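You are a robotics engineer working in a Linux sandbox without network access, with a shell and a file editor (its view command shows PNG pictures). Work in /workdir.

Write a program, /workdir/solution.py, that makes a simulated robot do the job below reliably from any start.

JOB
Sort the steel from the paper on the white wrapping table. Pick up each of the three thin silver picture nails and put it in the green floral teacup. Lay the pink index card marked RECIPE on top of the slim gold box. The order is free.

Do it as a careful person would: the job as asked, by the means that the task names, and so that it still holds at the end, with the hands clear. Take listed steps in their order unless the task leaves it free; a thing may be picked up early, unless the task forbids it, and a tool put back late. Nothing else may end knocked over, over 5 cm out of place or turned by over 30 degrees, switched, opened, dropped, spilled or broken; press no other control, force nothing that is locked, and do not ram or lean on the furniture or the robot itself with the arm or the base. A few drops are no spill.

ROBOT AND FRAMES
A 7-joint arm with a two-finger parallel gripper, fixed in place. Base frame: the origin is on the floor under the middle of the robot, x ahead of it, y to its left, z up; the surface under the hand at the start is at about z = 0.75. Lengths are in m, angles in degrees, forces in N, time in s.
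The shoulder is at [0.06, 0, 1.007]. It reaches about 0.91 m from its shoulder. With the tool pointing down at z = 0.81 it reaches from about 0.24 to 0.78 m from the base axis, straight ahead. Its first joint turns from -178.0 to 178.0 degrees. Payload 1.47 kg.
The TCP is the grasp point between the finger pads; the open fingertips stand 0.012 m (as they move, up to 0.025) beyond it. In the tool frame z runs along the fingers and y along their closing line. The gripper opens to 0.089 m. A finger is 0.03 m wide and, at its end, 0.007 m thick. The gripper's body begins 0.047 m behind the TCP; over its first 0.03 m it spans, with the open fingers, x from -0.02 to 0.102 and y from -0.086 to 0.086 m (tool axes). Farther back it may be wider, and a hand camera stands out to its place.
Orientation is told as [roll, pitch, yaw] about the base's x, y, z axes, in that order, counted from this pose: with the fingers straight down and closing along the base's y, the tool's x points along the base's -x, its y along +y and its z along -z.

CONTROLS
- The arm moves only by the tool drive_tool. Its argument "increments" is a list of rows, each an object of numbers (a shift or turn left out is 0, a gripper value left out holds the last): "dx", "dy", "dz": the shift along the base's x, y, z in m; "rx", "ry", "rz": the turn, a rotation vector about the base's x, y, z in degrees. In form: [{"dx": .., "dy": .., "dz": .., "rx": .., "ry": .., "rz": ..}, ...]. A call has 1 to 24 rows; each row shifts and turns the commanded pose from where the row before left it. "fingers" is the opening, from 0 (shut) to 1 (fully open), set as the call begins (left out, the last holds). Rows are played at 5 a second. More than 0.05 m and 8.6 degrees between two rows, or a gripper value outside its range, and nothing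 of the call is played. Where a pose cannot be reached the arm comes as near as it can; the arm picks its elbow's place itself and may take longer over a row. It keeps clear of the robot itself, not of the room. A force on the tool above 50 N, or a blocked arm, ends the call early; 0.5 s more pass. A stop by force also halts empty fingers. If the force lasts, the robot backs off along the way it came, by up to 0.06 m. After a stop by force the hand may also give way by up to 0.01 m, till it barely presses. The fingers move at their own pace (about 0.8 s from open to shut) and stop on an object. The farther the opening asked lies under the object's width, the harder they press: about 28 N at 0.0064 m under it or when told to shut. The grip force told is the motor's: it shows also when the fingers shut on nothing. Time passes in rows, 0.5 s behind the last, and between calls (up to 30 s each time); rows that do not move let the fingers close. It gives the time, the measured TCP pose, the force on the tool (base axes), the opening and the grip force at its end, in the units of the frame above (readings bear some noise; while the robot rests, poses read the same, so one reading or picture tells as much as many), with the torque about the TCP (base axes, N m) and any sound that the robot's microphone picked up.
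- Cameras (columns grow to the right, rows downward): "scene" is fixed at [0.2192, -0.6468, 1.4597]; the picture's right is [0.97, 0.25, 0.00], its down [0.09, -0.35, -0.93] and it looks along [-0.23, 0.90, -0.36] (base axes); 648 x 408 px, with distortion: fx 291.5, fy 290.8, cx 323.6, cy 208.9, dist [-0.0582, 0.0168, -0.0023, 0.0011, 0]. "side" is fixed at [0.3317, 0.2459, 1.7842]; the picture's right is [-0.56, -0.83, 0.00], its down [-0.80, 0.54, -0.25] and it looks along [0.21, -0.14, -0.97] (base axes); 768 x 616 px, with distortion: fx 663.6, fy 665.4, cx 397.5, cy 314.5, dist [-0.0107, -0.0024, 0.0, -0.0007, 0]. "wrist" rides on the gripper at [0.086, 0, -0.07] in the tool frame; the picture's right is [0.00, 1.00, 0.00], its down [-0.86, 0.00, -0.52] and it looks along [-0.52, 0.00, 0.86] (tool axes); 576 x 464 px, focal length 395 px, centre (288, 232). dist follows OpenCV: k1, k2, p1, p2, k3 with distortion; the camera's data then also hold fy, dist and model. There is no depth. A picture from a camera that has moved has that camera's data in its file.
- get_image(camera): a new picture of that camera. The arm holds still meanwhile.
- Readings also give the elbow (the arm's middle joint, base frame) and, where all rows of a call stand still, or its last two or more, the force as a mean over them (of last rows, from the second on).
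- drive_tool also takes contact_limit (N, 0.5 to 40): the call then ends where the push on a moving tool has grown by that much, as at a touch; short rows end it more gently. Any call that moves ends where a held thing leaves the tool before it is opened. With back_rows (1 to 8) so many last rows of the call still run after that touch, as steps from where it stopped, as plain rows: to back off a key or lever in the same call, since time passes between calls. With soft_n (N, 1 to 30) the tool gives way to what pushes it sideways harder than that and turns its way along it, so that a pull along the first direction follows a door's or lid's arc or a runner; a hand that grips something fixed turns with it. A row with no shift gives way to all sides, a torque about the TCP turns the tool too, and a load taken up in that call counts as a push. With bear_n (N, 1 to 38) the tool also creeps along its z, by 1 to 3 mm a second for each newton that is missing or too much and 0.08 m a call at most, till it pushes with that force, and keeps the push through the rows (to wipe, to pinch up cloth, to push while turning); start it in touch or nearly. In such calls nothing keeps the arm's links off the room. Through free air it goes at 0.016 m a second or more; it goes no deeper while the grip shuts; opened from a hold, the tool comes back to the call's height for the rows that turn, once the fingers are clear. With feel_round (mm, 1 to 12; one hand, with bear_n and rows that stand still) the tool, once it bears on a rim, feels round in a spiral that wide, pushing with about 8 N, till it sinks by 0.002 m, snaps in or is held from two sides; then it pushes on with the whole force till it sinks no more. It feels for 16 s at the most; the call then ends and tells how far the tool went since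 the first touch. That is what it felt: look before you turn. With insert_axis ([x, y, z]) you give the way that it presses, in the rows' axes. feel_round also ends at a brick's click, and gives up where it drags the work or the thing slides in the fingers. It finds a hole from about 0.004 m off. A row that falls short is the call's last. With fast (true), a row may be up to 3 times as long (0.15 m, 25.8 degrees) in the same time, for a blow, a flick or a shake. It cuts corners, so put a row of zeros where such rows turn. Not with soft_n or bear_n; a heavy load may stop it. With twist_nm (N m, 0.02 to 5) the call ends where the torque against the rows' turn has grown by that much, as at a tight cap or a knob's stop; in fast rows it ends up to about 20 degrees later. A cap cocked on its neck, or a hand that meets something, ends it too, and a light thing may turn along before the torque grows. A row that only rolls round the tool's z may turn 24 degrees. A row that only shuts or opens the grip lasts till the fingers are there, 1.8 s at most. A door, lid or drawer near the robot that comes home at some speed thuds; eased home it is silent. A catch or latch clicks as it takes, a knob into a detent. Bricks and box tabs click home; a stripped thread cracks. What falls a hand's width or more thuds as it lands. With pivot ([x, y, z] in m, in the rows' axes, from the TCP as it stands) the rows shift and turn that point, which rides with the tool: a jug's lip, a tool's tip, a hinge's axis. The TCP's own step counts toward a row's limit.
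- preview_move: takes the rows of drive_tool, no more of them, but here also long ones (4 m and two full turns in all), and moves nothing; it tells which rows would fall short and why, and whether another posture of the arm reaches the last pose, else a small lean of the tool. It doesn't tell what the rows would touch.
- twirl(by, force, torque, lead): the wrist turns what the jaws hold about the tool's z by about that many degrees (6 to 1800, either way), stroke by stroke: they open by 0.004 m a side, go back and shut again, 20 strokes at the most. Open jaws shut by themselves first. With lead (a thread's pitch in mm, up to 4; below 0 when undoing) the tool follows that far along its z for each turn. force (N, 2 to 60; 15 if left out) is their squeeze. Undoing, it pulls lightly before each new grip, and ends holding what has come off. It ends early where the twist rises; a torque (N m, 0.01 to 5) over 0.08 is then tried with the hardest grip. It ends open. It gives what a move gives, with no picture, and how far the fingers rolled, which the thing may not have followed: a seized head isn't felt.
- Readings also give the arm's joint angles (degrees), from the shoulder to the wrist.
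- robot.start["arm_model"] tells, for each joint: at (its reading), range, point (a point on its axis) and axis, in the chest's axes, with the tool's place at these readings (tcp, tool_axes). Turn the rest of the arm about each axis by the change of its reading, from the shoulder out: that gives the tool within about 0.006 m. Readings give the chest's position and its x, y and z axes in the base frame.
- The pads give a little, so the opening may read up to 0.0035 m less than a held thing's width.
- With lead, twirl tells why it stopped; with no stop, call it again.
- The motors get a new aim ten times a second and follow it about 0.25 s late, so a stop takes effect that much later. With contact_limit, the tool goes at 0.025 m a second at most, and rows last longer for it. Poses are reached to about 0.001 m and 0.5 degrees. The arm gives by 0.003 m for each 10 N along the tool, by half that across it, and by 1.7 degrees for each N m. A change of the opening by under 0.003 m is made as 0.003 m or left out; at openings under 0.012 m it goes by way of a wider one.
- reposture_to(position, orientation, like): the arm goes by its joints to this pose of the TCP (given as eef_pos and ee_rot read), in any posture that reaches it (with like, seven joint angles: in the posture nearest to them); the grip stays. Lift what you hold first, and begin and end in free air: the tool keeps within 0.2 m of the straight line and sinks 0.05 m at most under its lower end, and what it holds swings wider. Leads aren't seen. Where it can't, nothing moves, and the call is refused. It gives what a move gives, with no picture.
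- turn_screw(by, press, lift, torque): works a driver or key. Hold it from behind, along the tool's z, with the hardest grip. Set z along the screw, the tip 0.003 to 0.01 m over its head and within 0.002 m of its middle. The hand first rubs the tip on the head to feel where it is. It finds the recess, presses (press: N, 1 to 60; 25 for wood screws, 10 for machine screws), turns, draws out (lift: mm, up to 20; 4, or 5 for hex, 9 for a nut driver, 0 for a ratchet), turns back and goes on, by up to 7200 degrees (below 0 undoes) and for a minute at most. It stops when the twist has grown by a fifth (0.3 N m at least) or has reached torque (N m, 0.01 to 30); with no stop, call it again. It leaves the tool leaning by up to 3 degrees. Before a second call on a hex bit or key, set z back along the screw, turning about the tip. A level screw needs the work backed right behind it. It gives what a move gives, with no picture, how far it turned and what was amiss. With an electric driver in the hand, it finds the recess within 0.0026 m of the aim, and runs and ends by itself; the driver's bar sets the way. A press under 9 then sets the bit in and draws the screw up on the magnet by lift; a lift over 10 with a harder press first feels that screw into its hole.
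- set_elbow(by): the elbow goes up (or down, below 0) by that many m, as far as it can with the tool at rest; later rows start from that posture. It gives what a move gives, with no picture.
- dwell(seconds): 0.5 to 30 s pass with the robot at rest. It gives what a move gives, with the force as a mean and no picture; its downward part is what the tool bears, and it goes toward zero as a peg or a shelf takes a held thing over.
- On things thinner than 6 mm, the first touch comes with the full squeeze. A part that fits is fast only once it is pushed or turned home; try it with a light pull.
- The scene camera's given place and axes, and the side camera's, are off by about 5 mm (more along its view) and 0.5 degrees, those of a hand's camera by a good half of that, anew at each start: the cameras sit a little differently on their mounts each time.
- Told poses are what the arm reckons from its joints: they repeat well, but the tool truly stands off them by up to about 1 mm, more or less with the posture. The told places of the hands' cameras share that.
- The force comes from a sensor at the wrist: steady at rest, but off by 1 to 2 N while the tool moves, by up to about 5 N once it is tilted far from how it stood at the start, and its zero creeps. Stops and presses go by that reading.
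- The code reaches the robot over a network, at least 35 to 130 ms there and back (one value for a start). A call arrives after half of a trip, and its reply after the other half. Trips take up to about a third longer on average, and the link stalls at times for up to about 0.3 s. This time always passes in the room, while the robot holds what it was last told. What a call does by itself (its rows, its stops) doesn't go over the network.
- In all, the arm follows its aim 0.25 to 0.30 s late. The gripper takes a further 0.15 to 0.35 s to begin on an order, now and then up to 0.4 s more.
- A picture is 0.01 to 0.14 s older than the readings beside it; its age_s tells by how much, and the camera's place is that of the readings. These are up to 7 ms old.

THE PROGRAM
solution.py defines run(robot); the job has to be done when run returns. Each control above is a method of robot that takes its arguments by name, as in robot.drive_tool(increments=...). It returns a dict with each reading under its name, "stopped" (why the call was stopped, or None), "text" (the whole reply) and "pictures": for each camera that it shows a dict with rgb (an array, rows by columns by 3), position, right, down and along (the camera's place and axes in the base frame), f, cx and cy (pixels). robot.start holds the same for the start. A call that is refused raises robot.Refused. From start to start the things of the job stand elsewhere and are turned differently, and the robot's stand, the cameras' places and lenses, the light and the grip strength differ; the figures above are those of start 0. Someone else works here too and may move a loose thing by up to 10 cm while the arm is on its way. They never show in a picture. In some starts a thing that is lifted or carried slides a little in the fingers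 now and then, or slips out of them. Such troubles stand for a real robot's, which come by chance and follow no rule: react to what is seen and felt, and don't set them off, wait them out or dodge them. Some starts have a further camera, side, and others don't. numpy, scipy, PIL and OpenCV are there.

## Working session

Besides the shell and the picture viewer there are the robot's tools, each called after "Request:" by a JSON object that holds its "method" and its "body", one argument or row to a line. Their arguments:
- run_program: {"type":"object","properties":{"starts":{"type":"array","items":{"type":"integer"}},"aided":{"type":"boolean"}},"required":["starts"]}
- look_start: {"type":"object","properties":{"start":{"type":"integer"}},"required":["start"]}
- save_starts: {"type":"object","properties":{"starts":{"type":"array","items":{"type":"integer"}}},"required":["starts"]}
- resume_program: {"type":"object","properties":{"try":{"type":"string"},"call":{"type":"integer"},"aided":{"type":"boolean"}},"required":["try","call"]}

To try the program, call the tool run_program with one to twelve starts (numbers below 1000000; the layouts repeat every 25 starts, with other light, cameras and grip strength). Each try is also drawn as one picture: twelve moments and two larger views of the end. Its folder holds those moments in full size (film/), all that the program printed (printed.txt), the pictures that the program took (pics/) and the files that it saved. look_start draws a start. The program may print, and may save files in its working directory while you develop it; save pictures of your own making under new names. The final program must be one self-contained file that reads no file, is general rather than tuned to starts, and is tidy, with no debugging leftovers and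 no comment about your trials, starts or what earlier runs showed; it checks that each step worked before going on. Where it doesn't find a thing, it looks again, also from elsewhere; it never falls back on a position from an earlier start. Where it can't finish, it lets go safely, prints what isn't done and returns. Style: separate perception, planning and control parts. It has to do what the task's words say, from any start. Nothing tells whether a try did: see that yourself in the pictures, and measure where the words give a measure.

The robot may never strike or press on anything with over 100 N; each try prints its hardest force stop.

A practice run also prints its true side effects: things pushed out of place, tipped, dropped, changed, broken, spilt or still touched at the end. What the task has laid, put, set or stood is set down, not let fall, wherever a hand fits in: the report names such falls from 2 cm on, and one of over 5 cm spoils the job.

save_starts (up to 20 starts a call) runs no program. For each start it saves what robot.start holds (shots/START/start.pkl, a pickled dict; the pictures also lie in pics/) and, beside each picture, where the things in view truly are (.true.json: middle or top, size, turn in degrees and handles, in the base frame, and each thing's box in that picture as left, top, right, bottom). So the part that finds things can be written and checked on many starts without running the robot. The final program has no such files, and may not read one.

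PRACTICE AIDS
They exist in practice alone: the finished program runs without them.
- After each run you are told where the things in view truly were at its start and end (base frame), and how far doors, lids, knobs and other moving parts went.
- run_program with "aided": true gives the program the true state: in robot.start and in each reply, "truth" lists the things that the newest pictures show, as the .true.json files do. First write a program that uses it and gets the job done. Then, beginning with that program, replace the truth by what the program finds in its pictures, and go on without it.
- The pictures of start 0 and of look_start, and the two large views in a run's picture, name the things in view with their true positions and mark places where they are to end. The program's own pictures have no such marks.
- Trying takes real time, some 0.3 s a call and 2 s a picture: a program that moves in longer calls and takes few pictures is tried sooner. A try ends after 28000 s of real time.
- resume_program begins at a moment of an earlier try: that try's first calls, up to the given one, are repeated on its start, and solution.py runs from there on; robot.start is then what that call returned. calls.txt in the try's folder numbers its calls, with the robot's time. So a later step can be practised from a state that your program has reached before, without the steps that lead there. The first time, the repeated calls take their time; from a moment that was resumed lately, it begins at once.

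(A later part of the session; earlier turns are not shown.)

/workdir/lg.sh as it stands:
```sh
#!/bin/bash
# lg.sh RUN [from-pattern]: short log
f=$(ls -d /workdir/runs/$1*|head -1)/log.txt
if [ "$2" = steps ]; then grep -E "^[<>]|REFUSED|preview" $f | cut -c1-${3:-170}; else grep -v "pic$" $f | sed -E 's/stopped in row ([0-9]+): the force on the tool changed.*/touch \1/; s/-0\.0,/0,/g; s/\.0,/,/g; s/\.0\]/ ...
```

Request:
{"method": "run_program", "body": {
  "starts": [165,168,193,149,155,157,158,161,170,166,171,172],
  "aided": true
}}

```text
start 165: the program ran to its end; ended at 275 s after 183 calls; force stops 0; side effects: none; picture: runs/018_start165/film.png
truly, at the start (base frame, m): picture nail middle [0.483, 0.376, 0.752], turned 48.0 degrees; floral teacup middle [0.525, 0.259, 0.778], turned -119.0 degrees; picture nail middle [0.29, 0.407, 0.752], turned 12.0 degrees; picture nail middle [0.63, 0.131, 0.752], turned -45.0 degrees; index card middle [0.361, 0.269, 0.751], turned -68.0 degrees; slim gold box middle [0.795, 0.143, 0.758], turned -54.0 degrees; ballpoint pen middle [0.751, 0.015, 0.833], turned -52.0 degrees; pack of paper napkins middle [0.762, -0.151, 0.889], turned -115.0 degrees; invoice middle [0.76, -0.025, 0.75], its own corners [[0.815, 0.083, 0.75], [0.677, 0.064, 0.75], [0.705, -0.134, 0.75], [0.843, -0.115, 0.75]], 100% lying open
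truly, at the end (base frame, m): picture nail middle [0.53, 0.271, 0.764], turned 25.0 degrees; floral teacup middle [0.525, 0.259, 0.778], turned -119.0 degrees; picture nail middle [0.53, 0.27, 0.759], turned 22.0 degrees; picture nail middle [0.544, 0.274, 0.783], turned -148.0 degrees; index card middle [0.801, 0.16, 0.767], turned -49.0 degrees; slim gold box middle [0.8, 0.144, 0.758], turned -49.0 degrees; ballpoint pen middle [0.757, 0.022, 0.833], turned -54.0 degrees; invoice middle [0.766, -0.017, 0.75], its own corners [[0.824, 0.09, 0.75], [0.685, 0.073, 0.75], [0.709, -0.125, 0.75], [0.848, -0.108, 0.75]], 100% lying open; pack of paper napkins middle [0.766, -0.143, 0.889], turned -116.0 degrees; sleeve of brass eyelets middle [0.79, 0.395, 0.756], turned 180.0 degrees; ballpoint pen middle [1.01, 0.08, 0.756], turned -20.0 degrees; sleeve of brass eyelets middle [0.79, 0.425, 0.756], turned 180.0 degrees; large gift box lid middle [0.796, -0.208, 0.812], turned -128.0 degrees; small gift box lid middle [0.772, -0.23, 0.872], turned -113.0 degrees; medium gift box lid middle [0.764, -0.227, 0.849], turned -115.0 degrees; small gift box middle [0.772, -0.23, 0.866], turned -113.0 degrees
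truly, parts that move: eyelet press ram slides from 0 (shut) to 42 (open) mm: -0 at the start, -0 to -0 on the way, -0 at the end
Setback: a nail is no longer where it was
Setback: the hand was stopped
Done: the nails are in the cup and the card lies on the gold box.

start 168: the program ran to its end; ended at 434 s after 269 calls; force stops 0; side effects: none; picture: runs/018_start168/film.png
truly, at the start (base frame, m): picture nail middle [0.764, -0.115, 0.752], turned -110.0 degrees; floral teacup middle [0.505, -0.281, 0.778], turned 18.0 degrees; picture nail middle [0.637, -0.202, 0.752], turned 92.0 degrees; picture nail middle [0.661, -0.056, 0.752], turned 113.0 degrees; index card middle [0.288, -0.23, 0.751], turned -72.0 degrees; slim gold box middle [0.745, -0.307, 0.758], turned -54.0 degrees; badge blank middle [0.5, 0.22, 0.753], turned 180.0 degrees; leather key fob middle [0.54, 0.13, 0.752], turned -95.0 degrees; badge blank middle [0.575, 0.21, 0.753], turned -150.0 degrees; wooden gift tag middle [0.55, 0.06, 0.752], turned -84.0 degrees; correspondence card middle [0.52, 0.36, 0.75], its own corners [[0.481, 0.408, 0.75], [0.484, 0.309, 0.75], [0.559, 0.311, 0.75], [0.556, 0.411, 0.75]], 100% lying open; badge blank middle [0.65, 0.2, 0.753], turned -120.0 degrees; leather key fob middle [0.65, 0.13, 0.752], turned -95.0 degrees; wooden gift tag middle [0.55, 0.0, 0.752], turned -90.0 degrees; wooden gift tag middle [0.66, 0.03, 0.752], turned -78.0 degrees; eyelet press ram middle [0.83, 0.07, 0.922], slid to -0.0 (shut 0.0, open 0.042)
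truly, at the end (base frame, m): picture nail middle [0.496, -0.286, 0.765], turned 145.0 degrees; floral teacup middle [0.505, -0.281, 0.778], turned 18.0 degrees; picture nail middle [0.496, -0.284, 0.76], turned 146.0 degrees; picture nail middle [0.499, -0.286, 0.786], turned 147.0 degrees; index card middle [0.744, -0.293, 0.767], turned -53.0 degrees; slim gold box middle [0.745, -0.307, 0.758], turned -54.0 degrees; ballpoint pen middle [0.7, -0.434, 0.833], turned -52.0 degrees; invoice middle [0.71, -0.475, 0.75], its own corners [[0.765, -0.367, 0.75], [0.627, -0.386, 0.75], [0.654, -0.584, 0.75], [0.793, -0.565, 0.75]], 100% lying open; sleeve of brass eyelets middle [0.74, -0.055, 0.756], turned 180.0 degrees; sleeve of brass eyelets middle [0.74, -0.025, 0.756], turned 180.0 degrees; pack of paper napkins middle [0.712, -0.601, 0.889], turned -115.0 degrees; ballpoint pen middle [0.96, -0.37, 0.756], turned -20.0 degrees; wooden gift tag middle [0.66, 0.03, 0.752], turned -78.0 degrees; wooden gift tag middle [0.55, 0.0, 0.752], turned -90.0 degrees; eyelet press ram middle [0.83, 0.07, 0.922], slid to -0.0 (shut 0.0, open 0.042); ledger page middle [1.045, -0.33, 0.75], its own corners [[0.872, -0.368, 0.75], [1.038, -0.507, 0.75], [1.217, -0.293, 0.75], [1.052, -0.154, 0.75]], 100% lying open
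truly, parts that move: eyelet press ram slides from 0 (shut) to 42 (open) mm: -0 at the start, -0 to -0 on the way, -0 at the end; eyelet press lever turns from 0 (shut) to 62 (open) degrees: -0 at the start, -0 to -0 on the way, -0 at the end; badge press lever turns from 0 (shut) to 62 (open) degrees: -0 at the start, -0 to -0 on the way, -0 at the end; badge press ram slides from 0 (shut) to 42 (open) mm: -0 at the start, -0 to -0 on the way, -0 at the end; seal embosser ram slides from 0 (shut) to 32 (open) mm: -0 at the start, -0 to -0 on the way, -0 at the end; seal embosser lever turns from 0 (shut) to 62 (open) degrees: -0 at the start, -0 to -0 on the way, -0 at the end
Setback: the nail came down beside the cup
Setback: the fingers did not get hold of it
Setback: the fingers did not get hold of it
Not done: 1 of the nails are not known to be in the cup.

start 193: the program ran to its end; ended at 264 s after 147 calls; force stops 0; side effects: none; picture: runs/018_start193/film.png
truly, at the start (base frame, m): picture nail middle [0.764, -0.115, 0.752], turned -110.0 degrees; floral teacup middle [0.505, -0.281, 0.778], turned 18.0 degrees; picture nail middle [0.637, -0.202, 0.752], turned 92.0 degrees; picture nail middle [0.661, -0.056, 0.752], turned 113.0 degrees; index card middle [0.288, -0.23, 0.751], turned -72.0 degrees; slim gold box middle [0.745, -0.307, 0.758], turned -54.0 degrees; wooden gift tag middle [0.55, 0.0, 0.752], turned -90.0 degrees; ballpoint pen middle [0.7, -0.434, 0.833], turned -52.0 degrees; wooden gift tag middle [0.55, 0.06, 0.752], turned -84.0 degrees
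truly, at the end (base frame, m): picture nail middle [0.493, -0.285, 0.766], turned 149.0 degrees; floral teacup middle [0.505, -0.281, 0.778], turned 18.0 degrees; picture nail middle [0.494, -0.282, 0.759], turned 146.0 degrees; picture nail middle [0.497, -0.284, 0.788], turned 149.0 degrees; index card middle [0.741, -0.291, 0.767], turned -55.0 degrees; slim gold box middle [0.745, -0.307, 0.758], turned -54.0 degrees; ballpoint pen middle [0.7, -0.434, 0.833], turned -52.0 degrees; invoice middle [0.71, -0.475, 0.75], its own corners [[0.765, -0.367, 0.75], [0.627, -0.386, 0.75], [0.654, -0.584, 0.75], [0.793, -0.565, 0.75]], 100% lying open; sleeve of brass eyelets middle [0.74, -0.055, 0.756], turned 180.0 degrees; pack of paper napkins middle [0.712, -0.601, 0.889], turned -115.0 degrees; sleeve of brass eyelets middle [0.74, -0.025, 0.756], turned 180.0 degrees; ballpoint pen middle [0.96, -0.37, 0.756], turned -20.0 degrees; wooden gift tag middle [0.66, 0.03, 0.752], turned -78.0 degrees; wooden gift tag middle [0.55, 0.0, 0.752], turned -90.0 degrees; eyelet press ram middle [0.83, 0.07, 0.922], slid to -0.0 (shut 0.0, open 0.042); large gift box lid middle [0.745, -0.665, 0.812], turned -126.0 degrees
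truly, parts that move: eyelet press ram slides from 0 (shut) to 42 (open) mm: -0 at the start, -0 to -0 on the way, -0 at the end; eyelet press lever turns from 0 (shut) to 62 (open) degrees: -0 at the start, -0 to -0 on the way, -0 at the end; badge press lever turns from 0 (shut) to 62 (open) degrees: -0 at the start, -0 to -0 on the way, -0 at the end; badge press ram slides from 0 (shut) to 42 (open) mm: -0 at the start, -0 to -0 on the way, -0 at the end
Done: the nails are in the cup and the card lies on the gold box.

start 149: the program ran to its end; ended at 197 s after 128 calls; force stops 0; side effects: none; picture: runs/018_start149/film.png
truly, at the start (base frame, m): picture nail middle [0.445, 0.36, 0.752], turned -168.0 degrees; floral teacup middle [0.403, 0.216, 0.778], turned -79.0 degrees; picture nail middle [0.346, 0.354, 0.752], turned -170.0 degrees; picture nail middle [0.511, 0.257, 0.752], turned 123.0 degrees; index card middle [0.251, 0.328, 0.751], turned -168.0 degrees; slim gold box middle [0.745, 0.043, 0.758], turned -54.0 degrees; pack of paper napkins middle [0.712, -0.251, 0.889], turned -115.0 degrees; ballpoint pen middle [0.7, -0.084, 0.833], turned -52.0 degrees; glue blister card middle [0.645, -0.402, 0.886], turned -116.0 degrees; small gift box lid middle [0.72, -0.338, 0.872], turned -112.0 degrees; medium gift box lid middle [0.712, -0.335, 0.849], turned -114.0 degrees; small gift box middle [0.72, -0.338, 0.866], turned -112.0 degrees; medium gift box middle [0.712, -0.335, 0.841], turned -114.0 degrees; invoice middle [0.71, -0.125, 0.75], its own corners [[0.765, -0.017, 0.75], [0.627, -0.036, 0.75], [0.655, -0.234, 0.75], [0.793, -0.215, 0.75]], 100% lying open; large gift box lid middle [0.745, -0.315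, 0.812], turned -126.0 degrees
truly, at the end (base frame, m): picture nail middle [0.401, 0.228, 0.765], turned -151.0 degrees; floral teacup middle [0.403, 0.216, 0.778], turned -79.0 degrees; picture nail middle [0.4, 0.229, 0.76], turned -152.0 degrees; picture nail middle [0.411, 0.224, 0.781], turned 126.0 degrees; index card middle [0.74, 0.06, 0.767], turned 125.0 degrees; slim gold box middle [0.745, 0.043, 0.758], turned -54.0 degrees; ballpoint pen middle [0.7, -0.084, 0.833], turned -52.0 degrees; invoice middle [0.71, -0.125, 0.75], its own corners [[0.765, -0.017, 0.75], [0.627, -0.036, 0.75], [0.655, -0.234, 0.75], [0.793, -0.215, 0.75]], 100% lying open; pack of paper napkins middle [0.712, -0.251, 0.889], turned -115.0 degrees; sleeve of brass eyelets middle [0.74, 0.295, 0.756], turned 180.0 degrees; ballpoint pen middle [0.96, -0.02, 0.756], turned -20.0 degrees; sleeve of brass eyelets middle [0.74, 0.325, 0.756], turned 180.0 degrees; large gift box lid middle [0.745, -0.315, 0.812], turned -126.0 degrees; small gift box lid middle [0.72, -0.338, 0.872], turned -112.0 degrees; medium gift box lid middle [0.712, -0.335, 0.849], turned -114.0 degrees; small gift box middle [0.72, -0.338, 0.866], turned -112.0 degrees
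truly, parts that move: eyelet press ram slides from 0 (shut) to 42 (open) mm: -0 at the start, -0 to -0 on the way, -0 at the end; eyelet press lever turns from 0 (shut) to 62 (open) degrees: -0 at the start, -0 to -0 on the way, -0 at the end
Done: the nails are in the cup and the card lies on the gold box.

start 155: the program ran to its end; ended at 179 s after 123 calls; force stops 0; side effects: none; picture: runs/018_start155/film.png
truly, at the start (base frame, m): picture nail middle [0.757, 0.147, 0.752], turned 162.0 degrees; floral teacup middle [0.405, 0.195, 0.778], turned -153.0 degrees; picture nail middle [0.3, 0.199, 0.752], turned 38.0 degrees; picture nail middle [0.582, 0.085, 0.752], turned -80.0 degrees; index card middle [0.282, 0.424, 0.751], turned -163.0 degrees; slim gold box middle [0.745, 0.043, 0.758], turned -54.0 degrees; wooden gift tag middle [0.55, 0.35, 0.752], turned -90.0 degrees; wooden gift tag middle [0.55, 0.41, 0.752], turned -84.0 degrees; wooden gift tag middle [0.66, 0.38, 0.752], turned -78.0 degrees; leather key fob middle [0.54, 0.48, 0.752], turned -95.0 degrees; sleeve of brass eyelets middle [0.74, 0.295, 0.756], turned 180.0 degrees; sleeve of brass eyelets middle [0.74, 0.325, 0.756], turned 180.0 degrees; leather key fob middle [0.65, 0.48, 0.752], turned -95.0 degrees; eyelet press ram middle [0.83, 0.42, 0.922], slid to -0.0 (shut 0.0, open 0.042); eyelet press lever middle [0.853, 0.42, 1.086], turned to -0.0 degrees (shut 0.0, open 62.0); badge blank middle [0.5, 0.57, 0.753], turned 180.0 degrees
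truly, at the end (base frame, m): picture nail middle [0.417, 0.203, 0.764], turned -152.0 degrees; floral teacup middle [0.405, 0.195, 0.778], turned -153.0 degrees; picture nail middle [0.416, 0.201, 0.759], turned 23.0 degrees; picture nail middle [0.424, 0.196, 0.782], turned -59.0 degrees; index card middle [0.741, 0.06, 0.767], turned 125.0 degrees; slim gold box middle [0.745, 0.043, 0.758], turned -54.0 degrees; ballpoint pen middle [0.7, -0.084, 0.833], turned -52.0 degrees; invoice middle [0.71, -0.125, 0.75], its own corners [[0.765, -0.017, 0.75], [0.627, -0.036, 0.75], [0.655, -0.234, 0.75], [0.793, -0.215, 0.75]], 100% lying open; pack of paper napkins middle [0.712, -0.251, 0.889], turned -115.0 degrees; sleeve of brass eyelets middle [0.74, 0.295, 0.756], turned 180.0 degrees; ballpoint pen middle [0.96, -0.02, 0.756], turned -20.0 degrees; sleeve of brass eyelets middle [0.74, 0.325, 0.756], turned 180.0 degrees; large gift box lid middle [0.745, -0.315, 0.812], turned -126.0 degrees; small gift box lid middle [0.72, -0.338, 0.872], turned -112.0 degrees; medium gift box lid middle [0.712, -0.335, 0.849], turned -114.0 degrees; small gift box middle [0.72, -0.338, 0.866], turned -112.0 degrees
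truly, parts that move: eyelet press ram slides from 0 (shut) to 42 (open) mm: -0 at the start, -0 to -0 on the way, -0 at the end; eyelet press lever turns from 0 (shut) to 62 (open) degrees: -0 at the start, -0 to -0 on the way, -0 at the end
Done: the nails are in the cup and the card lies on the gold box.

start 157: the program ran to its end; ended at 267 s after 167 calls; force stops 0; side effects: none; picture: runs/018_start157/film.png
truly, at the start (base frame, m): picture nail middle [0.514, 0.322, 0.752], turned -107.0 degrees; floral teacup middle [0.601, 0.099, 0.778], turned -157.0 degrees; picture nail middle [0.583, 0.01, 0.752], turned -49.0 degrees; picture nail middle [0.44, 0.107, 0.752], turned 141.0 degrees; index card middle [0.572, 0.217, 0.751], turned -4.0 degrees; slim gold box middle [0.795, -0.007, 0.758], turned -54.0 degrees; badge blank middle [0.55, 0.52, 0.753], turned -180.0 degrees; leather key fob middle [0.59, 0.43, 0.752], turned -95.0 degrees; wooden gift tag middle [0.6, 0.36, 0.752], turned -84.0 degrees; wooden gift tag middle [0.6, 0.3, 0.752], turned -90.0 degrees; badge blank middle [0.625, 0.51, 0.753], turned -150.0 degrees
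truly, at the end (base frame, m): picture nail middle [0.612, 0.105, 0.766], turned -173.0 degrees; floral teacup middle [0.601, 0.099, 0.778], turned -157.0 degrees; picture nail middle [0.611, 0.103, 0.759], turned 21.0 degrees; picture nail middle [0.617, 0.106, 0.785], turned -161.0 degrees; index card middle [0.793, 0.01, 0.767], turned -54.0 degrees; slim gold box middle [0.795, -0.007, 0.758], turned -54.0 degrees; ballpoint pen middle [0.751, -0.134, 0.833], turned -52.0 degrees; invoice middle [0.76, -0.175, 0.75], its own corners [[0.815, -0.066, 0.75], [0.677, -0.086, 0.75], [0.705, -0.284, 0.75], [0.843, -0.264, 0.75]], 100% lying open; pack of paper napkins middle [0.762, -0.301, 0.889], turned -115.0 degrees; sleeve of brass eyelets middle [0.79, 0.245, 0.756], turned 180.0 degrees; ballpoint pen middle [1.01, -0.07, 0.756], turned -20.0 degrees; sleeve of brass eyelets middle [0.79, 0.275, 0.756], turned 180.0 degrees; large gift box lid middle [0.795, -0.365, 0.812], turned -126.0 degrees; small gift box lid middle [0.77, -0.388, 0.872], turned -112.0 degrees; medium gift box lid middle [0.762, -0.385, 0.849], turned -114.0 degrees; small gift box middle [0.77, -0.388, 0.866], turned -112.0 degrees
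truly, parts that move: eyelet press ram slides from 0 (shut) to 42 (open) mm: -0 at the start, -0 to -0 on the way, -0 at the end; eyelet press lever turns from 0 (shut) to 62 (open) degrees: -0 at the start, -0 to -0 on the way, -0 at the end
Setback: a nail is no longer where it was
Setback: a nail is no longer where it was
Done: the nails are in the cup and the card lies on the gold box.

start 158: the program ran to its end; ended at 316 s after 191 calls; force stops 0; side effects: none; picture: runs/018_start158/film.png
truly, at the start (base frame, m): picture nail middle [0.417, 0.272, 0.752], turned 63.0 degrees; floral teacup middle [0.449, 0.023, 0.778], turned -84.0 degrees; picture nail middle [0.372, 0.109, 0.752], turned -55.0 degrees; picture nail middle [0.354, -0.016, 0.752], turned 158.0 degrees; index card middle [0.265, 0.313, 0.751], turned -146.0 degrees; slim gold box middle [0.745, -0.007, 0.758], turned -54.0 degrees; ballpoint pen middle [0.7, -0.134, 0.833], turned -52.0 degrees
truly, at the end (base frame, m): picture nail middle [0.449, 0.034, 0.766], turned 6.0 degrees; floral teacup middle [0.449, 0.023, 0.778], turned -84.0 degrees; picture nail middle [0.448, 0.035, 0.76], turned 6.0 degrees; picture nail middle [0.449, 0.026, 0.781], turned 95.0 degrees; index card middle [0.741, 0.009, 0.767], turned 125.0 degrees; slim gold box middle [0.745, -0.007, 0.758], turned -54.0 degrees; ballpoint pen middle [0.7, -0.134, 0.833], turned -52.0 degrees; invoice middle [0.71, -0.175, 0.75], its own corners [[0.765, -0.067, 0.75], [0.627, -0.086, 0.75], [0.655, -0.284, 0.75], [0.793, -0.265, 0.75]], 100% lying open; pack of paper napkins middle [0.712, -0.301, 0.889], turned -115.0 degrees; sleeve of brass eyelets middle [0.74, 0.245,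 0.756], turned 180.0 degrees; ballpoint pen middle [0.96, -0.07, 0.756], turned -20.0 degrees; sleeve of brass eyelets middle [0.74, 0.275, 0.756], turned 180.0 degrees; large gift box lid middle [0.745, -0.365, 0.812], turned -126.0 degrees; small gift box lid middle [0.72, -0.388, 0.872], turned -112.0 degrees; medium gift box lid middle [0.712, -0.385, 0.849], turned -114.0 degrees; small gift box middle [0.72, -0.388, 0.866], turned -112.0 degrees
truly, parts that move: eyelet press ram slides from 0 (shut) to 42 (open) mm: -0 at the start, -0 to -0 on the way, -0 at the end; eyelet press lever turns from 0 (shut) to 62 (open) degrees: -0 at the start, -0 to -0 on the way, -0 at the end
Setback: it slipped out of the fingers
Done: the nails are in the cup and the card lies on the gold box.

start 161: the program ran to its end; ended at 233 s after 141 calls; force stops 0; side effects: none; picture: runs/018_start161/film.png
truly, at the start (base frame, m): picture nail middle [0.694, 0.279, 0.752], turned -134.0 degrees; floral teacup middle [0.291, 0.111, 0.778], turned 50.0 degrees; picture nail middle [0.487, 0.426, 0.752], turned 129.0 degrees; picture nail middle [0.378, 0.153, 0.752], turned -92.0 degrees; index card middle [0.261, 0.449, 0.751], turned 52.0 degrees; slim gold box middle [0.745, 0.093, 0.758], turned -54.0 degrees; wooden gift tag middle [0.55, 0.4, 0.752], turned -90.0 degrees; wooden gift tag middle [0.55, 0.46, 0.752], turned -84.0 degrees; eyelet press lever middle [0.853, 0.47, 1.086], turned to -0.0 degrees (shut 0.0, open 62.0); wooden gift tag middle [0.66, 0.43, 0.752], turned -78.0 degrees
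truly, at the end (base frame, m): picture nail middle [0.286, 0.105, 0.765], turned -158.0 degrees; floral teacup middle [0.291, 0.111, 0.778], turned 50.0 degrees; picture nail middle [0.283, 0.101, 0.759], turned -91.0 degrees; picture nail middle [0.283, 0.095, 0.783], turned 86.0 degrees; index card middle [0.742, 0.11, 0.767], turned -55.0 degrees; slim gold box middle [0.745, 0.093, 0.758], turned -54.0 degrees; ballpoint pen middle [0.701, -0.034, 0.833], turned -52.0 degrees; invoice middle [0.71, -0.075, 0.75], its own corners [[0.765, 0.034, 0.75], [0.627, 0.014, 0.75], [0.655, -0.184, 0.75], [0.793, -0.164, 0.75]], 100% lying open; pack of paper napkins middle [0.712, -0.201, 0.889], turned -115.0 degrees; sleeve of brass eyelets middle [0.74, 0.345, 0.756], turned 180.0 degrees; ballpoint pen middle [0.96, 0.03, 0.756], turned -20.0 degrees; sleeve of brass eyelets middle [0.74, 0.375, 0.756], turned 180.0 degrees; large gift box lid middle [0.745, -0.265, 0.812], turned -126.0 degrees; small gift box lid middle [0.72, -0.288, 0.872], turned -112.0 degrees; medium gift box lid middle [0.712, -0.285, 0.849], turned -114.0 degrees; small gift box middle [0.72, -0.288, 0.866], turned -112.0 degrees
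truly, parts that move: eyelet press lever turns from 0 (shut) to 62 (open) degrees: -0 at the start, -0 to -0 on the way, -0 at the end; eyelet press ram slides from 0 (shut) to 42 (open) mm: -0 at the start, -0 to -0 on the way, -0 at the end
Setback: the fingers did not land on the bare table
Done: the nails are in the cup and the card lies on the gold box.

start 170: the program ran to its end; ended at 193 s after 129 calls; force stops 0; side effects: none; picture: runs/018_start170/film.png
truly, at the start (base frame, m): picture nail middle [0.465, 0.454, 0.752], turned -157.0 degrees; floral teacup middle [0.489, 0.357, 0.778], turned -162.0 degrees; picture nail middle [0.382, 0.566, 0.752], turned 78.0 degrees; picture nail middle [0.377, 0.294, 0.752], turned -161.0 degrees; index card middle [0.24, 0.452, 0.751], turned 117.0 degrees; slim gold box middle [0.745, 0.193, 0.758], turned -54.0 degrees; ballpoint pen middle [0.701, 0.066, 0.833], turned -52.0 degrees; wooden gift tag middle [0.55, 0.5, 0.752], turned -90.0 degrees
truly, at the end (base frame, m): picture nail middle [0.5, 0.358, 0.765], turned -140.0 degrees; floral teacup middle [0.489, 0.357, 0.778], turned -162.0 degrees; picture nail middle [0.5, 0.359, 0.76], turned 44.0 degrees; picture nail middle [0.5, 0.365, 0.788], turned -133.0 degrees; index card middle [0.746, 0.21, 0.767], turned 126.0 degrees; slim gold box middle [0.745, 0.193, 0.758], turned -54.0 degrees; ballpoint pen middle [0.701, 0.066, 0.833], turned -52.0 degrees; invoice middle [0.71, 0.025, 0.75], its own corners [[0.765, 0.134, 0.75], [0.627, 0.114, 0.75], [0.655, -0.084, 0.75], [0.793, -0.064, 0.75]], 100% lying open; pack of paper napkins middle [0.712, -0.101, 0.889], turned -115.0 degrees; ballpoint pen middle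 [0.96, 0.13, 0.756], turned -20.0 degrees; sleeve of brass eyelets middle [0.74, 0.445, 0.756], turned 180.0 degrees; sleeve of brass eyelets middle [0.74, 0.475, 0.756], turned 180.0 degrees; large gift box lid middle [0.745, -0.165, 0.812], turned -126.0 degrees; small gift box lid middle [0.72, -0.188, 0.872], turned -112.0 degrees; medium gift box lid middle [0.712, -0.185, 0.849], turned -114.0 degrees; small gift box middle [0.72, -0.188, 0.866], turned -112.0 degrees
truly, parts that move: eyelet press ram slides from 0 (shut) to 42 (open) mm: -0 at the start, -0 to -0 on the way, -0 at the end
Done: the nails are in the cup and the card lies on the gold box.

start 166: the program ran to its end; ended at 202 s after 129 calls; force stops 0; side effects: none; picture: runs/018_start166/film.png
truly, at the start (base frame, m): picture nail middle [0.471, 0.224, 0.752], turned 117.0 degrees; floral teacup middle [0.361, 0.271, 0.778], turned 45.0 degrees; picture nail middle [0.744, 0.231, 0.752], turned -13.0 degrees; picture nail middle [0.628, 0.229, 0.752], turned -132.0 degrees; index card middle [0.342, 0.387, 0.751], turned -169.0 degrees; slim gold box middle [0.795, 0.093, 0.758], turned -54.0 degrees
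truly, at the end (base frame, m): picture nail middle [0.357, 0.264, 0.765], turned 45.0 degrees; floral teacup middle [0.361, 0.271, 0.778], turned 45.0 degrees; picture nail middle [0.352, 0.264, 0.759], turned -28.0 degrees; picture nail middle [0.36, 0.255, 0.783], turned 130.0 degrees; index card middle [0.793, 0.113, 0.767], turned 126.0 degrees; slim gold box middle [0.795, 0.093, 0.758], turned -54.0 degrees; ballpoint pen middle [0.751, -0.035, 0.833], turned -52.0 degrees; invoice middle [0.76, -0.075, 0.75], its own corners [[0.815, 0.033, 0.75], [0.677, 0.014, 0.75], [0.705, -0.184, 0.75], [0.843, -0.165, 0.75]], 100% lying open; pack of paper napkins middle [0.762, -0.201, 0.889], turned -115.0 degrees; sleeve of brass eyelets middle [0.79, 0.345, 0.756], turned 180.0 degrees; ballpoint pen middle [1.01, 0.03, 0.756], turned -20.0 degrees; sleeve of brass eyelets middle [0.79, 0.375, 0.756], turned 180.0 degrees; large gift box lid middle [0.795, -0.265, 0.812], turned -126.0 degrees; small gift box lid middle [0.77, -0.288, 0.872], turned -112.0 degrees; medium gift box lid middle [0.762, -0.285, 0.849], turned -114.0 degrees; small gift box middle [0.77, -0.288, 0.866], turned -112.0 degrees
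truly, parts that move: eyelet press ram slides from 0 (shut) to 42 (open) mm: -0 at the start, -0 to -0 on the way, -0 at the end; eyelet press lever turns from 0 (shut) to 62 (open) degrees: -0 at the start, -0 to -0 on the way, -0 at the end
Done: the nails are in the cup and the card lies on the gold box.

start 171: the program ran to its end; ended at 176 s after 120 calls; force stops 0; side effects: none; picture: runs/018_start171/film.png
truly, at the start (base frame, m): picture nail middle [0.471, 0.289, 0.752], turned 36.0 degrees; floral teacup middle [0.329, 0.134, 0.778], turned -56.0 degrees; picture nail middle [0.215, 0.26, 0.752], turned 92.0 degrees; picture nail middle [0.465, 0.158, 0.752], turned 55.0 degrees; index card middle [0.261, 0.463, 0.751], turned 18.0 degrees; slim gold box middle [0.745, 0.093, 0.758], turned -54.0 degrees; wooden gift tag middle [0.55, 0.4, 0.752], turned -90.0 degrees; wooden gift tag middle [0.55, 0.46, 0.752], turned -84.0 degrees; leather key fob middle [0.54, 0.53, 0.752], turned -95.0 degrees; badge blank middle [0.5, 0.62, 0.753], turned 180.0 degrees
truly, at the end (base frame, m): picture nail middle [0.324, 0.143, 0.766], turned 31.0 degrees; floral teacup middle [0.329, 0.134, 0.778], turned -56.0 degrees; picture nail middle [0.321, 0.144, 0.76], turned 18.0 degrees; picture nail middle [0.32, 0.134, 0.782], turned -86.0 degrees; index card middle [0.742, 0.111, 0.767], turned -55.0 degrees; slim gold box middle [0.745, 0.093, 0.758], turned -54.0 degrees; ballpoint pen middle [0.701, -0.034, 0.833], turned -52.0 degrees; invoice middle [0.71, -0.075, 0.75], its own corners [[0.765, 0.033, 0.75], [0.627, 0.014, 0.75], [0.655, -0.184, 0.75], [0.793, -0.165, 0.75]], 100% lying open; pack of paper napkins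 middle [0.712, -0.201, 0.889], turned -115.0 degrees; sleeve of brass eyelets middle [0.74, 0.345, 0.756], turned 180.0 degrees; ballpoint pen middle [0.96, 0.03, 0.756], turned -20.0 degrees; sleeve of brass eyelets middle [0.74, 0.375, 0.756], turned 180.0 degrees; large gift box lid middle [0.745, -0.265, 0.812], turned -126.0 degrees; small gift box lid middle [0.72, -0.288, 0.872], turned -112.0 degrees; medium gift box lid middle [0.712, -0.285, 0.849], turned -114.0 degrees; small gift box middle [0.72, -0.288, 0.866], turned -112.0 degrees
truly, parts that move: eyelet press ram slides from 0 (shut) to 42 (open) mm: -0 at the start, -0 to -0 on the way, -0 at the end; eyelet press lever turns from 0 (shut) to 62 (open) degrees: -0 at the start, -0 to -0 on the way, -0 at the end
Done: the nails are in the cup and the card lies on the gold box.

start 172: the program ran to its end; ended at 204 s after 127 calls; force stops 0; side effects: none; picture: runs/018_start172/film.png
truly, at the start (base frame, m): picture nail middle [0.688, 0.172, 0.752], turned 118.0 degrees; floral teacup middle [0.37, 0.096, 0.778], turned -109.0 degrees; picture nail middle [0.686, 0.258, 0.752], turned 157.0 degrees; picture nail middle [0.529, 0.167, 0.752], turned -179.0 degrees; index card middle [0.409, 0.242, 0.751], turned 33.0 degrees; slim gold box middle [0.745, 0.043, 0.758], turned -54.0 degrees; pack of paper napkins middle [0.712, -0.251, 0.889], turned -115.0 degrees; glue blister card middle [0.645, -0.402, 0.886], turned -116.0 degrees; small gift box lid middle [0.72, -0.338, 0.872], turned -112.0 degrees; medium gift box lid middle [0.712, -0.335, 0.849], turned -114.0 degrees; small gift box middle [0.72, -0.338, 0.866], turned -112.0 degrees; medium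 gift box middle [0.712, -0.335, 0.841], turned -114.0 degrees; ballpoint pen middle [0.7, -0.084, 0.833], turned -52.0 degrees; large gift box lid middle [0.745, -0.315, 0.812], turned -126.0 degrees; putty blister card middle [0.768, -0.403, 0.884], turned -76.0 degrees; invoice middle [0.71, -0.125, 0.75], its own corners [[0.765, -0.017, 0.75], [0.627, -0.036, 0.75], [0.655, -0.234, 0.75], [0.793, -0.215, 0.75]], 100% lying open
truly, at the end (base frame, m): picture nail middle [0.378, 0.105, 0.765], turned -159.0 degrees; floral teacup middle [0.37, 0.096, 0.778], turned -109.0 degrees; picture nail middle [0.376, 0.105, 0.76], turned -163.0 degrees; picture nail middle [0.375, 0.098, 0.781], turned 106.0 degrees; index card middle [0.742, 0.059, 0.767], turned -55.0 degrees; slim gold box middle [0.745, 0.043, 0.758], turned -54.0 degrees; ballpoint pen middle [0.7, -0.084, 0.833], turned -52.0 degrees; invoice middle [0.71, -0.125, 0.75], its own corners [[0.765, -0.017, 0.75], [0.627, -0.036, 0.75], [0.655, -0.234, 0.75], [0.793, -0.215, 0.75]], 100% lying open; pack of paper napkins middle [0.712, -0.251, 0.889], turned -115.0 degrees; sleeve of brass eyelets middle [0.74, 0.295, 0.756], turned 180.0 degrees; ballpoint pen middle [0.96, -0.02, 0.756], turned -20.0 degrees; sleeve of brass eyelets middle [0.74, 0.325, 0.756], turned 180.0 degrees; large gift box lid middle [0.745, -0.315, 0.812], turned -126.0 degrees; wooden gift tag middle [0.55, 0.35, 0.752], turned -90.0 degrees; wooden gift tag middle [0.66, 0.38, 0.752], turned -78.0 degrees; medium gift box lid middle [0.712, -0.335, 0.849], turned -114.0 degrees
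truly, parts that move: eyelet press ram slides from 0 (shut) to 42 (open) mm: -0 at the start, -0 to -0 on the way, -0 at the end; eyelet press lever turns from 0 (shut) to 62 (open) degrees: -0 at the start, -0 to -0 on the way, -0 at the end
Done: the nails are in the cup and the card lies on the gold box.
```

```bash
cd /workdir && ./lg.sh 018_start165 steps 260; echo; ./lg.sh 018_start165 200 | grep -v "^       T" | tail -48
```

```text
> survey []
< survey {'cup': ([0.534, 0.268], 240.0, 0.078, 0.06), 'box': ([0.796, 0.139], -53.5, 0.125, 0.821), 'card': ([0.363, 0.266], -68.4, 0.127, 0.961), 'edge': ([0.238, 0.446], -0.4, 0.36, 261.0), 'nails': [([0.485, 0.371], 47.8, 0.051, 0.096), ([0.291, 0.405], 11
> look_for_nail [([0.291, 0.405], 11.4, 0.046, 0.077)]
< look_for_nail ([0.293, 0.404], 8.1, 0.047, 0.051)
> pick_nail [([0.293, 0.404], 8.1, 0.047, 0.051)]
< pick_nail ([0.293, 0.404, 0.775, 8.125, 0.0, 0.0], 0.28, [0.0, 0.0, 0.023])
> lower_into_cup [([0.293, 0.404], 8.1, 0.047, 0.051)]
> look_for ['cup']
< look_for (([0.533, 0.267], 240.0, 0.078, 0.058), ([0.363, 0.266], -68.4, 0.127, 0.961))
> look_for ['cup']
< look_for (([0.533, 0.268], 240.0, 0.078, 0.059), ([0.363, 0.266], -68.4, 0.127, 0.961))
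> look_for_nail [([0.485, 0.371], 47.8, 0.051, 0.096)]
< look_for_nail ([0.486, 0.373], 47.6, 0.05, 0.095)
> pick_nail [([0.486, 0.373], 47.6, 0.05, 0.095)]
< pick_nail ([0.486, 0.373, 0.775, 47.56, 0.0, 0.0], 0.28, [0.0, 0.0, 0.023])
> lower_into_cup [([0.486, 0.373], 47.6, 0.05, 0.095)]
> look_for ['cup']
< look_for (([0.533, 0.267], 240.0, 0.078, 0.057), ([0.363, 0.266], -68.4, 0.127, 0.961))
> look_for ['cup']
< look_for (([0.533, 0.267], 240.0, 0.078, 0.061), ([0.363, 0.266], -68.4, 0.127, 0.961))
> look_for_nail [([0.631, 0.129], -45.3, 0.078, 0.071)]
< look_for_nail ([0.631, 0.128], -45.1, 0.079, 0.066)
> pick_nail [([0.631, 0.128], -45.1, 0.079, 0.066)]
< pick_nail ([0.618, 0.141, 0.775, 134.9, 0.0, 0.0], 0.28, [-0.019, 0.0, 0.023])
> lower_into_cup [([0.631, 0.128], -45.1, 0.079, 0.066)]
> look_for ['cup']
< look_for (([0.533, 0.268], 240.0, 0.078, 0.058), ([0.363, 0.266], -68.4, 0.127, 0.961))
> look_for ['cup']
< look_for (([0.533, 0.268], 240.0, 0.078, 0.06), ([0.363, 0.266], -68.4, 0.127, 0.961))
> survey []
81 reposture_to REFUSED it found no way there; nothing moved
< survey {'cup': ([0.535, 0.265], 235.0, 0.078, 0.039), 'box': ([0.797, 0.141], -53.2, 0.125, 0.695), 'card': ([0.362, 0.266], -68.4, 0.127, 0.965), 'edge': ([0.233, 0.412], -0.0, 0.248, 140.0), 'nails': [([0.861, 0.037], -33.9, 0.054, 0.033)], 'cal': [0.0004,
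> look_for_nail [([0.861, 0.037], -33.9, 0.054, 0.033)]
< look_for_nail RAISED Setback('a nail is no longer where it was')
> recover []
> look_for_nail [([0.861, 0.037], -33.9, 0.054, 0.033)]
< look_for_nail ([0.85, 0.041], -32.3, 0.043, 0.038)
> pick_nail [([0.85, 0.041], -32.3, 0.043, 0.038)]
< pick_nail RAISED Setback('the hand was stopped')
> recover []
> survey []
< survey {'cup': ([0.533, 0.269], 240.0, 0.078, 0.051), 'box': ([0.805, 0.142], -48.4, 0.125, 0.869), 'card': ([0.363, 0.266], -68.6, 0.127, 0.955), 'edge': ([0.237, 0.451], -0.0, 0.36, 309.0), 'nails': [], 'cal': [0.0004, -0.0025, -0.0005]}
> check_card []
> look_for ['card']
< look_for (([0.533, 0.269], 240.0, 0.078, 0.051), ([0.362, 0.266], -68.4, 0.127, 0.972))
> dock_card []
> push [[21.595, 0.038, -7.0, 0.054]]
> look_for ['card']
< look_for (([0.531, 0.267], 235.0, 0.078, 0.039), ([0.417, 0.273], 89.9, 0.127, 0.974))
> push [[89.943, 0.064, 7.0, 0.228]]
> look_for ['card']
< look_for (([0.531, 0.267], 235.0, 0.078, 0.039), ([0.284, 0.415], -25.2, 0.127, 0.971))
> push [[64.795, 0.038, 7.0, 0.036]]
> look_for ['card']
< look_for (([0.531, 0.267], 235.0, 0.078, 0.039), ([0.292, 0.449], -11.1, 0.127, 0.972))
> push [[168.938, 0.064, 7.0, 0.024]]
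> look_for ['card']
< look_for (([0.531, 0.267], 235.0, 0.078, 0.039), ([0.27, 0.449], -1.5, 0.127, 0.972))
> take_card []
< take_card ([0.2, 0.451, 0.751, 88.523, 0.0, -90.0], [0.0, 0.0, 0.07])
> lower_onto_box []
> box_in_place []
< box_in_place (True, ([0.805, 0.142], -48.4, 0.125, 0.869))
< lower_onto_box ([0.805, 0.142], -48.4, 0.125, 0.869)
> check_card []
> look_for ['card']
< look_for (([0.531, 0.267], 235.0, 0.078, 0.039), ([0.803, 0.157], -49.0, 0.127, 0.904))
> recover []

> look_for ['card']
145    t211 4  [0.3525, 0.4173, 0.8568] [0, 0, -179] F [0, -0.2, -0.5] w 0.0448 q [2, 27, 58, 116, -28, 53, 74]  
146    t214 10 {'fingers': 1.0} [0.2443, 0.3659, 0.9148] [0, 31, -117] F [-0.1, 0.3, -0.3] w 0.0888 q [40, -24, 30, 160, 39, 13, -28]  
147    t215 reposture_to  [0.245, 0.3662, 0.9152] [0, 31, -117] F [0, 0.3, -0.4] w 0.0888 q [62, -22, 1, 162, 0, 9, 0]  
< look_for (([0.531, 0.267], 235, 0.078, 0.039), ([0.284, 0.415], -25.2, 0.127, 0.971))
> push [[64.795, 0.038, 7, 0.036]]
150    t218 7 {'fingers': 0.5} [0.2574, 0.3606, 0.8034] [0, 0, -115] F [-0.2, 0.1, -0.4] w 0.0444 q [62, 6, -1, 141, 0, 34, -4]  
151    t220 7 {'contact_limit': 3.0} [0.2578, 0.3602, 0.7736] [0, 0, -115] F [-0.9, 0, 0.8] w 0.0444 q [62, 10, 0, 141, 0, 28, -4] touch 7
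152    t223 6 {'contact_limit': 10} [0.2851, 0.397, 0.7739] [0, 0, -101] F [-0.3, 0.1, -0.3] w 0.0444 q [58, 17, 2, 132, -1, 32, -18]  
153    t223 1  [0.2842, 0.3929, 0.7783] [0, 0, -101] F [-0.2, 0.1, -0.6] w 0.0444 q [58, 16, 2, 132, -1, 32, -18]  
> look_for ['card']
154    t225 4  [0.2837, 0.3929, 0.856] [0, 0, -101] F [-0.5, 0, -0.7] w 0.044 q [57, 6, 3, 130, 0, 44, -19]  
155    t226 5 {'fingers': 1.0} [0.2694, 0.3985, 0.9157] [0, 31, -118] F [0.2, 0.2, -0.4] w 0.0888 q [56, -14, 7, 154, 8, 8, -6]  
< look_for (([0.531, 0.267], 235, 0.078, 0.039), ([0.292, 0.449], -11.1, 0.127, 0.972))
> push [[168.938, 0.064, 7, 0.024]]
158    t230 13 {'fingers': 0.5} [0.376, 0.4318, 0.8031] [0, 0, 169] F [-0.1, -0.3, -0.5] w 0.0448 q [36, 26, 19, 112, -12, 44, 73]  
159    t232 7 {'contact_limit': 3.0} [0.3766, 0.4326, 0.7736] [0, 0, 169] F [-0.4, -0.2, 0.2] w 0.0448 q [37, 30, 18, 113, -14, 39, 74] touch 7
160    t234 4 {'contact_limit': 10} [0.3465, 0.4492, 0.7739] [0, 0, 179] F [0, -0.3, -0.5] w 0.0448 q [38, 30, 20, 113, -16, 40, 70]  
161    t236 1  [0.3507, 0.4479, 0.7781] [0, 0, 178] F [-0.3, -0.3, -0.6] w 0.0448 q [38, 30, 20, 113, -15, 41, 69]  
> look_for ['card']
162    t238 4  [0.3509, 0.4488, 0.8563] [0, 0, 178] F [0.1, 0, -0.3] w 0.0448 q [36, 21, 23, 110, -10, 51, 66]  
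163    t241 10 {'fingers': 1.0} [0.2446, 0.3994, 0.9146] [0, 31, -115] F [-0.1, 0.2, -0.5] w 0.0888 q [56, -16, 11, 156, 13, 9, -10]  
< look_for (([0.531, 0.267], 235, 0.078, 0.039), ([0.27, 0.449], -1.5, 0.127, 0.972))
> take_card []
165    t244 10 {'fingers': 0.35} [0.1504, 0.4534, 0.862] [55, 0, -91] F [0, 0, -0.4] w 0.0308 q [52, 30, 56, 122, -73, 89, 56]  
167    t245 5  [0.1493, 0.4525, 0.8209] [90, 0, -92] F [-0.1, 0.3, -0.7] w 0.0308 q [81, 54, 34, 108, -86, 120, 71]  
168    t247 4  [0.1504, 0.4516, 0.7505] [90, 0, -91] F [0, 0.2, -0.2] w 0.0308 q [83, 64, 31, 102, -89, 119, 76]  
169    t249 10 {'contact_limit': 3.0} [0.2011, 0.4506, 0.752] [90, 0, -91] F [-0.1, 0.5, -0.3] w 0.0308 q [78, 61, 29, 107, -92, 115, 75]  
170    t251 1 {'fingers': 0.0} [0.1999, 0.4501, 0.7521] [90, 0, -91] F [0.3, 0.3, -0.5] w 0.0024 q [78, 61, 29, 107, -92, 115, 75]  
171    t252 5  [0.2002, 0.4506, 0.7917] [90, 0, -91] F [0.2, 0.1, -0.4] w 0.0024 q [76, 55, 31, 111, -92, 116, 73]  
< take_card ([0.2, 0.451, 0.751, 88.523, 0, -90], [0, 0, 0.07])
> lower_onto_box []
173    t258 24  [0.7083, 0.3241, 0.8812] [67, 0, -129] F [-0.1, 0, -0.6] w 0.0024 q [30, 58, 22, 67, -90, 82, 30]  
174    t260 6  [0.7654, 0.1972, 0.8717] [62, 0, -138] F [0, 0.3, 0.1] w 0.0024 q [19, 56, 20, 67, -85, 75, 27]  
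> box_in_place []
< box_in_place (True, ([0.805, 0.142], -48.4, 0.125, 0.869))
176    t263 9 {'contact_limit': 2.0} [0.7656, 0.1971, 0.8272] [62, 0, -138] F [0, 0, -0.5] w 0.0024 q [19, 61, 20, 65, -87, 75, 30]  
177    t264 1 {'fingers': 0.3} [0.7656, 0.1972, 0.8272] [62, 0, -139] F [-0.1, 0.1, -0.4] w 0.0268 q [20, 62, 20, 64, -87, 75, 30]  
178    t265 1 {'fingers': 0.6} [0.7656, 0.1972, 0.8272] [62, 0, -139] F [0.1, 0, -0.4] w 0.0528 q [20, 62, 20, 64, -87, 75, 30]  
179    t266 1 {'fingers': 1.0} [0.7656, 0.1972, 0.8272] [62, 0, -139] F [-0.1, 0, -0.3] w 0.0888 q [20, 62, 20, 64, -87, 75, 30]  
180    t268 5  [0.7392, 0.227, 0.8275] [62, 0, -139] F [0, 0.1, -0.4] w 0.0888 q [22, 60, 20, 67, -86, 78, 32]  
< lower_onto_box ([0.805, 0.142], -48.4, 0.125, 0.869)
> check_card []
> look_for ['card']
181    t272 13  [0.7487, 0.1322, 0.9571] [0, 31, -169] F [0.1, 0.4, -0.2] w 0.0888 q [-28, 36, 48, 93, -45, 36, 27]  
182    t275 reposture_to  [0.7486, 0.1317, 0.9568] [0, 31, -169] F [-0.1, 0.3, -0.2] w 0.0888 q [19, 27, -9, 95, 7, 28, -5]  
< look_for (([0.531, 0.267], 235, 0.078, 0.039), ([0.803, 0.157], -49, 0.127, 0.904))
> recover []
```

```bash
cd /workdir && ./lg.sh 018_start168 steps 330
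```

```text
> survey []
< survey {'cup': ([0.495, -0.282], 20.0, 0.078, 0.068), 'box': ([0.747, -0.308], -52.8, 0.125, 0.863), 'card': ([0.287, -0.23], -71.7, 0.127, 0.965), 'edge': ([0.179, 0.444], -0.0, 0.304, 180.0), 'nails': [([0.764, -0.111], 69.9, 0.049, 0.108), ([0.661, -0.055], -66.8, 0.076, 0.1), ([0.637, -0.2], -87.6, 0.042, 0.089)], 'cal': [
> look_for_nail [([0.637, -0.2], -87.6, 0.042, 0.089)]
< look_for_nail ([0.636, -0.202], -87.5, 0.044, 0.108)
> pick_nail [([0.636, -0.202], -87.5, 0.044, 0.108)]
< pick_nail ([0.636, -0.202, 0.775, -87.525, 0.0, 0.0], 0.28, [0.0, 0.0, 0.023])
> lower_into_cup [([0.636, -0.202], -87.5, 0.044, 0.108)]
> look_for ['cup']
< look_for (([0.494, -0.282], 15.0, 0.078, 0.068), ([0.287, -0.23], -71.7, 0.127, 0.965))
> look_for ['cup']
< look_for (([0.494, -0.282], 15.0, 0.078, 0.067), ([0.287, -0.23], -71.7, 0.127, 0.965))
> look_for_nail [([0.764, -0.111], 69.9, 0.049, 0.108)]
< look_for_nail ([0.764, -0.114], 69.9, 0.051, 0.105)
> pick_nail [([0.764, -0.114], 69.9, 0.051, 0.105)]
< pick_nail ([0.765, -0.113, 0.777, 69.932, 10.0, 0.0], 0.28, [-0.005, -0.0, 0.025])
> lower_into_cup [([0.764, -0.114], 69.9, 0.051, 0.105)]
> look_for ['cup']
< look_for (([0.494, -0.282], 20.0, 0.078, 0.067), ([0.287, -0.23], -71.7, 0.127, 0.965))
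> look_for ['cup']
< look_for (([0.494, -0.283], 20.0, 0.078, 0.068), ([0.287, -0.23], -71.7, 0.127, 0.965))
> recover []
> look_for_nail [([0.764, -0.111], 69.9, 0.049, 0.108)]
< look_for_nail ([0.662, -0.056], -66.6, 0.078, 0.096)
> look_for_nail [([0.661, -0.055], -66.8, 0.076, 0.1)]
< look_for_nail ([0.662, -0.056], -66.8, 0.077, 0.103)
> survey []
70 reposture_to REFUSED it found no way there; nothing moved
< survey {'cup': ([0.494, -0.281], None, 0.078, 0.056), 'box': ([0.746, -0.306], -54.7, 0.125, 0.839), 'card': ([0.287, -0.23], -71.7, 0.127, 0.965), 'edge': ([0.181, 0.441], -0.0, 0.282, 142.0), 'nails': [([0.661, -0.054], -66.7, 0.077, 0.081)], 'cal': [-0.0002, -0.0005, 0.0011]}
> look_for_nail [([0.661, -0.054], -66.7, 0.077, 0.081)]
< look_for_nail ([0.661, -0.057], -66.9, 0.077, 0.102)
> survey []
< survey {'cup': ([0.491, -0.28], None, 0.078, 0.034), 'box': ([0.747, -0.309], -53.3, 0.125, 0.901), 'card': ([0.287, -0.23], -71.6, 0.127, 0.972), 'edge': ([0.183, 0.449], -0.0, 0.36, 231.0), 'nails': [([0.662, -0.056], -66.8, 0.077, 0.107), ([0.54, -0.2], 82.6, 0.035, 0.03)], 'cal': [-0.0002, -0.0005, 0.0011]}
> look_for_nail [([0.54, -0.2], 82.6, 0.035, 0.03)]
< look_for_nail ([0.539, -0.204], 75.6, 0.035, 0.03)
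> pick_nail [([0.539, -0.204], 75.6, 0.035, 0.03)]
< pick_nail RAISED Setback('the fingers did not get hold of it')
> recover []
> look_for_nail [([0.54, -0.2], 82.6, 0.035, 0.03)]
< look_for_nail ([0.541, -0.203], 78.3, 0.035, 0.031)
> pick_nail [([0.541, -0.203], 78.3, 0.035, 0.031)]
< pick_nail RAISED Setback('the fingers did not get hold of it')
> recover []
> look_for_nail [([0.662, -0.056], -66.8, 0.077, 0.107)]
< look_for_nail ([0.661, -0.056], -66.8, 0.077, 0.104)
> pick_nail [([0.661, -0.056], -66.8, 0.077, 0.104)]
< pick_nail ([0.669, -0.074, 0.775, -66.755, 0.0, 0.0], 0.28, [-0.019, 0.0, 0.023])
> lower_into_cup [([0.661, -0.056], -66.8, 0.077, 0.104)]
> look_for ['cup']
< look_for (([0.494, -0.283], 20.0, 0.078, 0.066), ([0.287, -0.23], -71.6, 0.127, 0.972))
> look_for ['cup']
< look_for (([0.494, -0.282], 15.0, 0.078, 0.069), ([0.287, -0.23], -71.6, 0.127, 0.972))
> survey []
< survey {'cup': ([0.494, -0.282], 20.0, 0.078, 0.067), 'box': ([0.747, -0.309], -52.0, 0.125, 0.859), 'card': ([0.287, -0.23], -71.8, 0.127, 0.966), 'edge': ([0.179, 0.444], -0.0, 0.306, 178.0), 'nails': [], 'cal': [-0.0002, -0.0005, 0.0011]}
> survey []
168 reposture_to REFUSED it found no way there; nothing moved
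< survey {'cup': ([0.494, -0.283], 20.0, 0.078, 0.058), 'box': ([0.745, -0.307], -54.5, 0.125, 0.836), 'card': ([0.287, -0.23], -71.9, 0.127, 0.968), 'edge': ([0.181, 0.442], -0.0, 0.284, 143.0), 'nails': [], 'cal': [-0.0002, -0.0005, 0.0011]}
> survey []
< survey {'cup': ([0.491, -0.28], None, 0.078, 0.033), 'box': ([0.747, -0.309], -53.5, 0.125, 0.902), 'card': ([0.287, -0.23], -71.8, 0.127, 0.972), 'edge': ([0.183, 0.449], -0.0, 0.36, 237.0), 'nails': [], 'cal': [-0.0002, -0.0005, 0.0011]}
> survey []
< survey {'cup': ([0.495, -0.283], 20.0, 0.078, 0.064), 'box': ([0.747, -0.308], -52.0, 0.125, 0.859), 'card': ([0.287, -0.231], -71.9, 0.127, 0.964), 'edge': ([0.181, 0.445], -0.0, 0.31, 180.0), 'nails': [], 'cal': [-0.0002, -0.0005, 0.0011]}
> check_card []
> look_for ['card']
216 reposture_to REFUSED it found no way there; nothing moved
< look_for (([0.495, -0.283], 20.0, 0.078, 0.064), ([0.288, -0.23], -71.9, 0.127, 0.972))
> dock_card []
> push [[18.06, 0.038, 7.0, 0.228]]
> look_for ['card']
< look_for (([0.495, -0.283], 20.0, 0.078, 0.064), ([0.365, -0.051], 19.7, 0.127, 0.972))
> push [[109.73, 0.038, 0.0, 0.276]]
> look_for ['card']
< look_for (([0.495, -0.283], 20.0, 0.078, 0.064), ([0.272, 0.21], 19.9, 0.127, 0.972))
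> push [[109.941, 0.038, -2.0, 0.204]]
> look_for ['card']
< look_for (([0.495, -0.283], 20.0, 0.078, 0.064), ([0.247, 0.41], -3.1, 0.127, 0.972))
> push [[176.924, 0.064, 2.0, 0.036]]
> look_for ['card']
< look_for (([0.495, -0.283], 20.0, 0.078, 0.064), ([0.211, 0.41], 1.2, 0.127, 0.972))
> take_card []
< take_card ([0.148, 0.409, 0.751, 91.212, 0.0, -90.0], [0.0, 0.0, 0.063])
> lower_onto_box []
> box_in_place []
< box_in_place (True, ([0.747, -0.308], -52.0, 0.125, 0.859))
< lower_onto_box ([0.747, -0.308], -52.0, 0.125, 0.859)
> check_card []
> look_for ['card']
< look_for (([0.495, -0.283], 20.0, 0.078, 0.064), ([0.746, -0.292], -52.3, 0.127, 0.874))
> recover []
```

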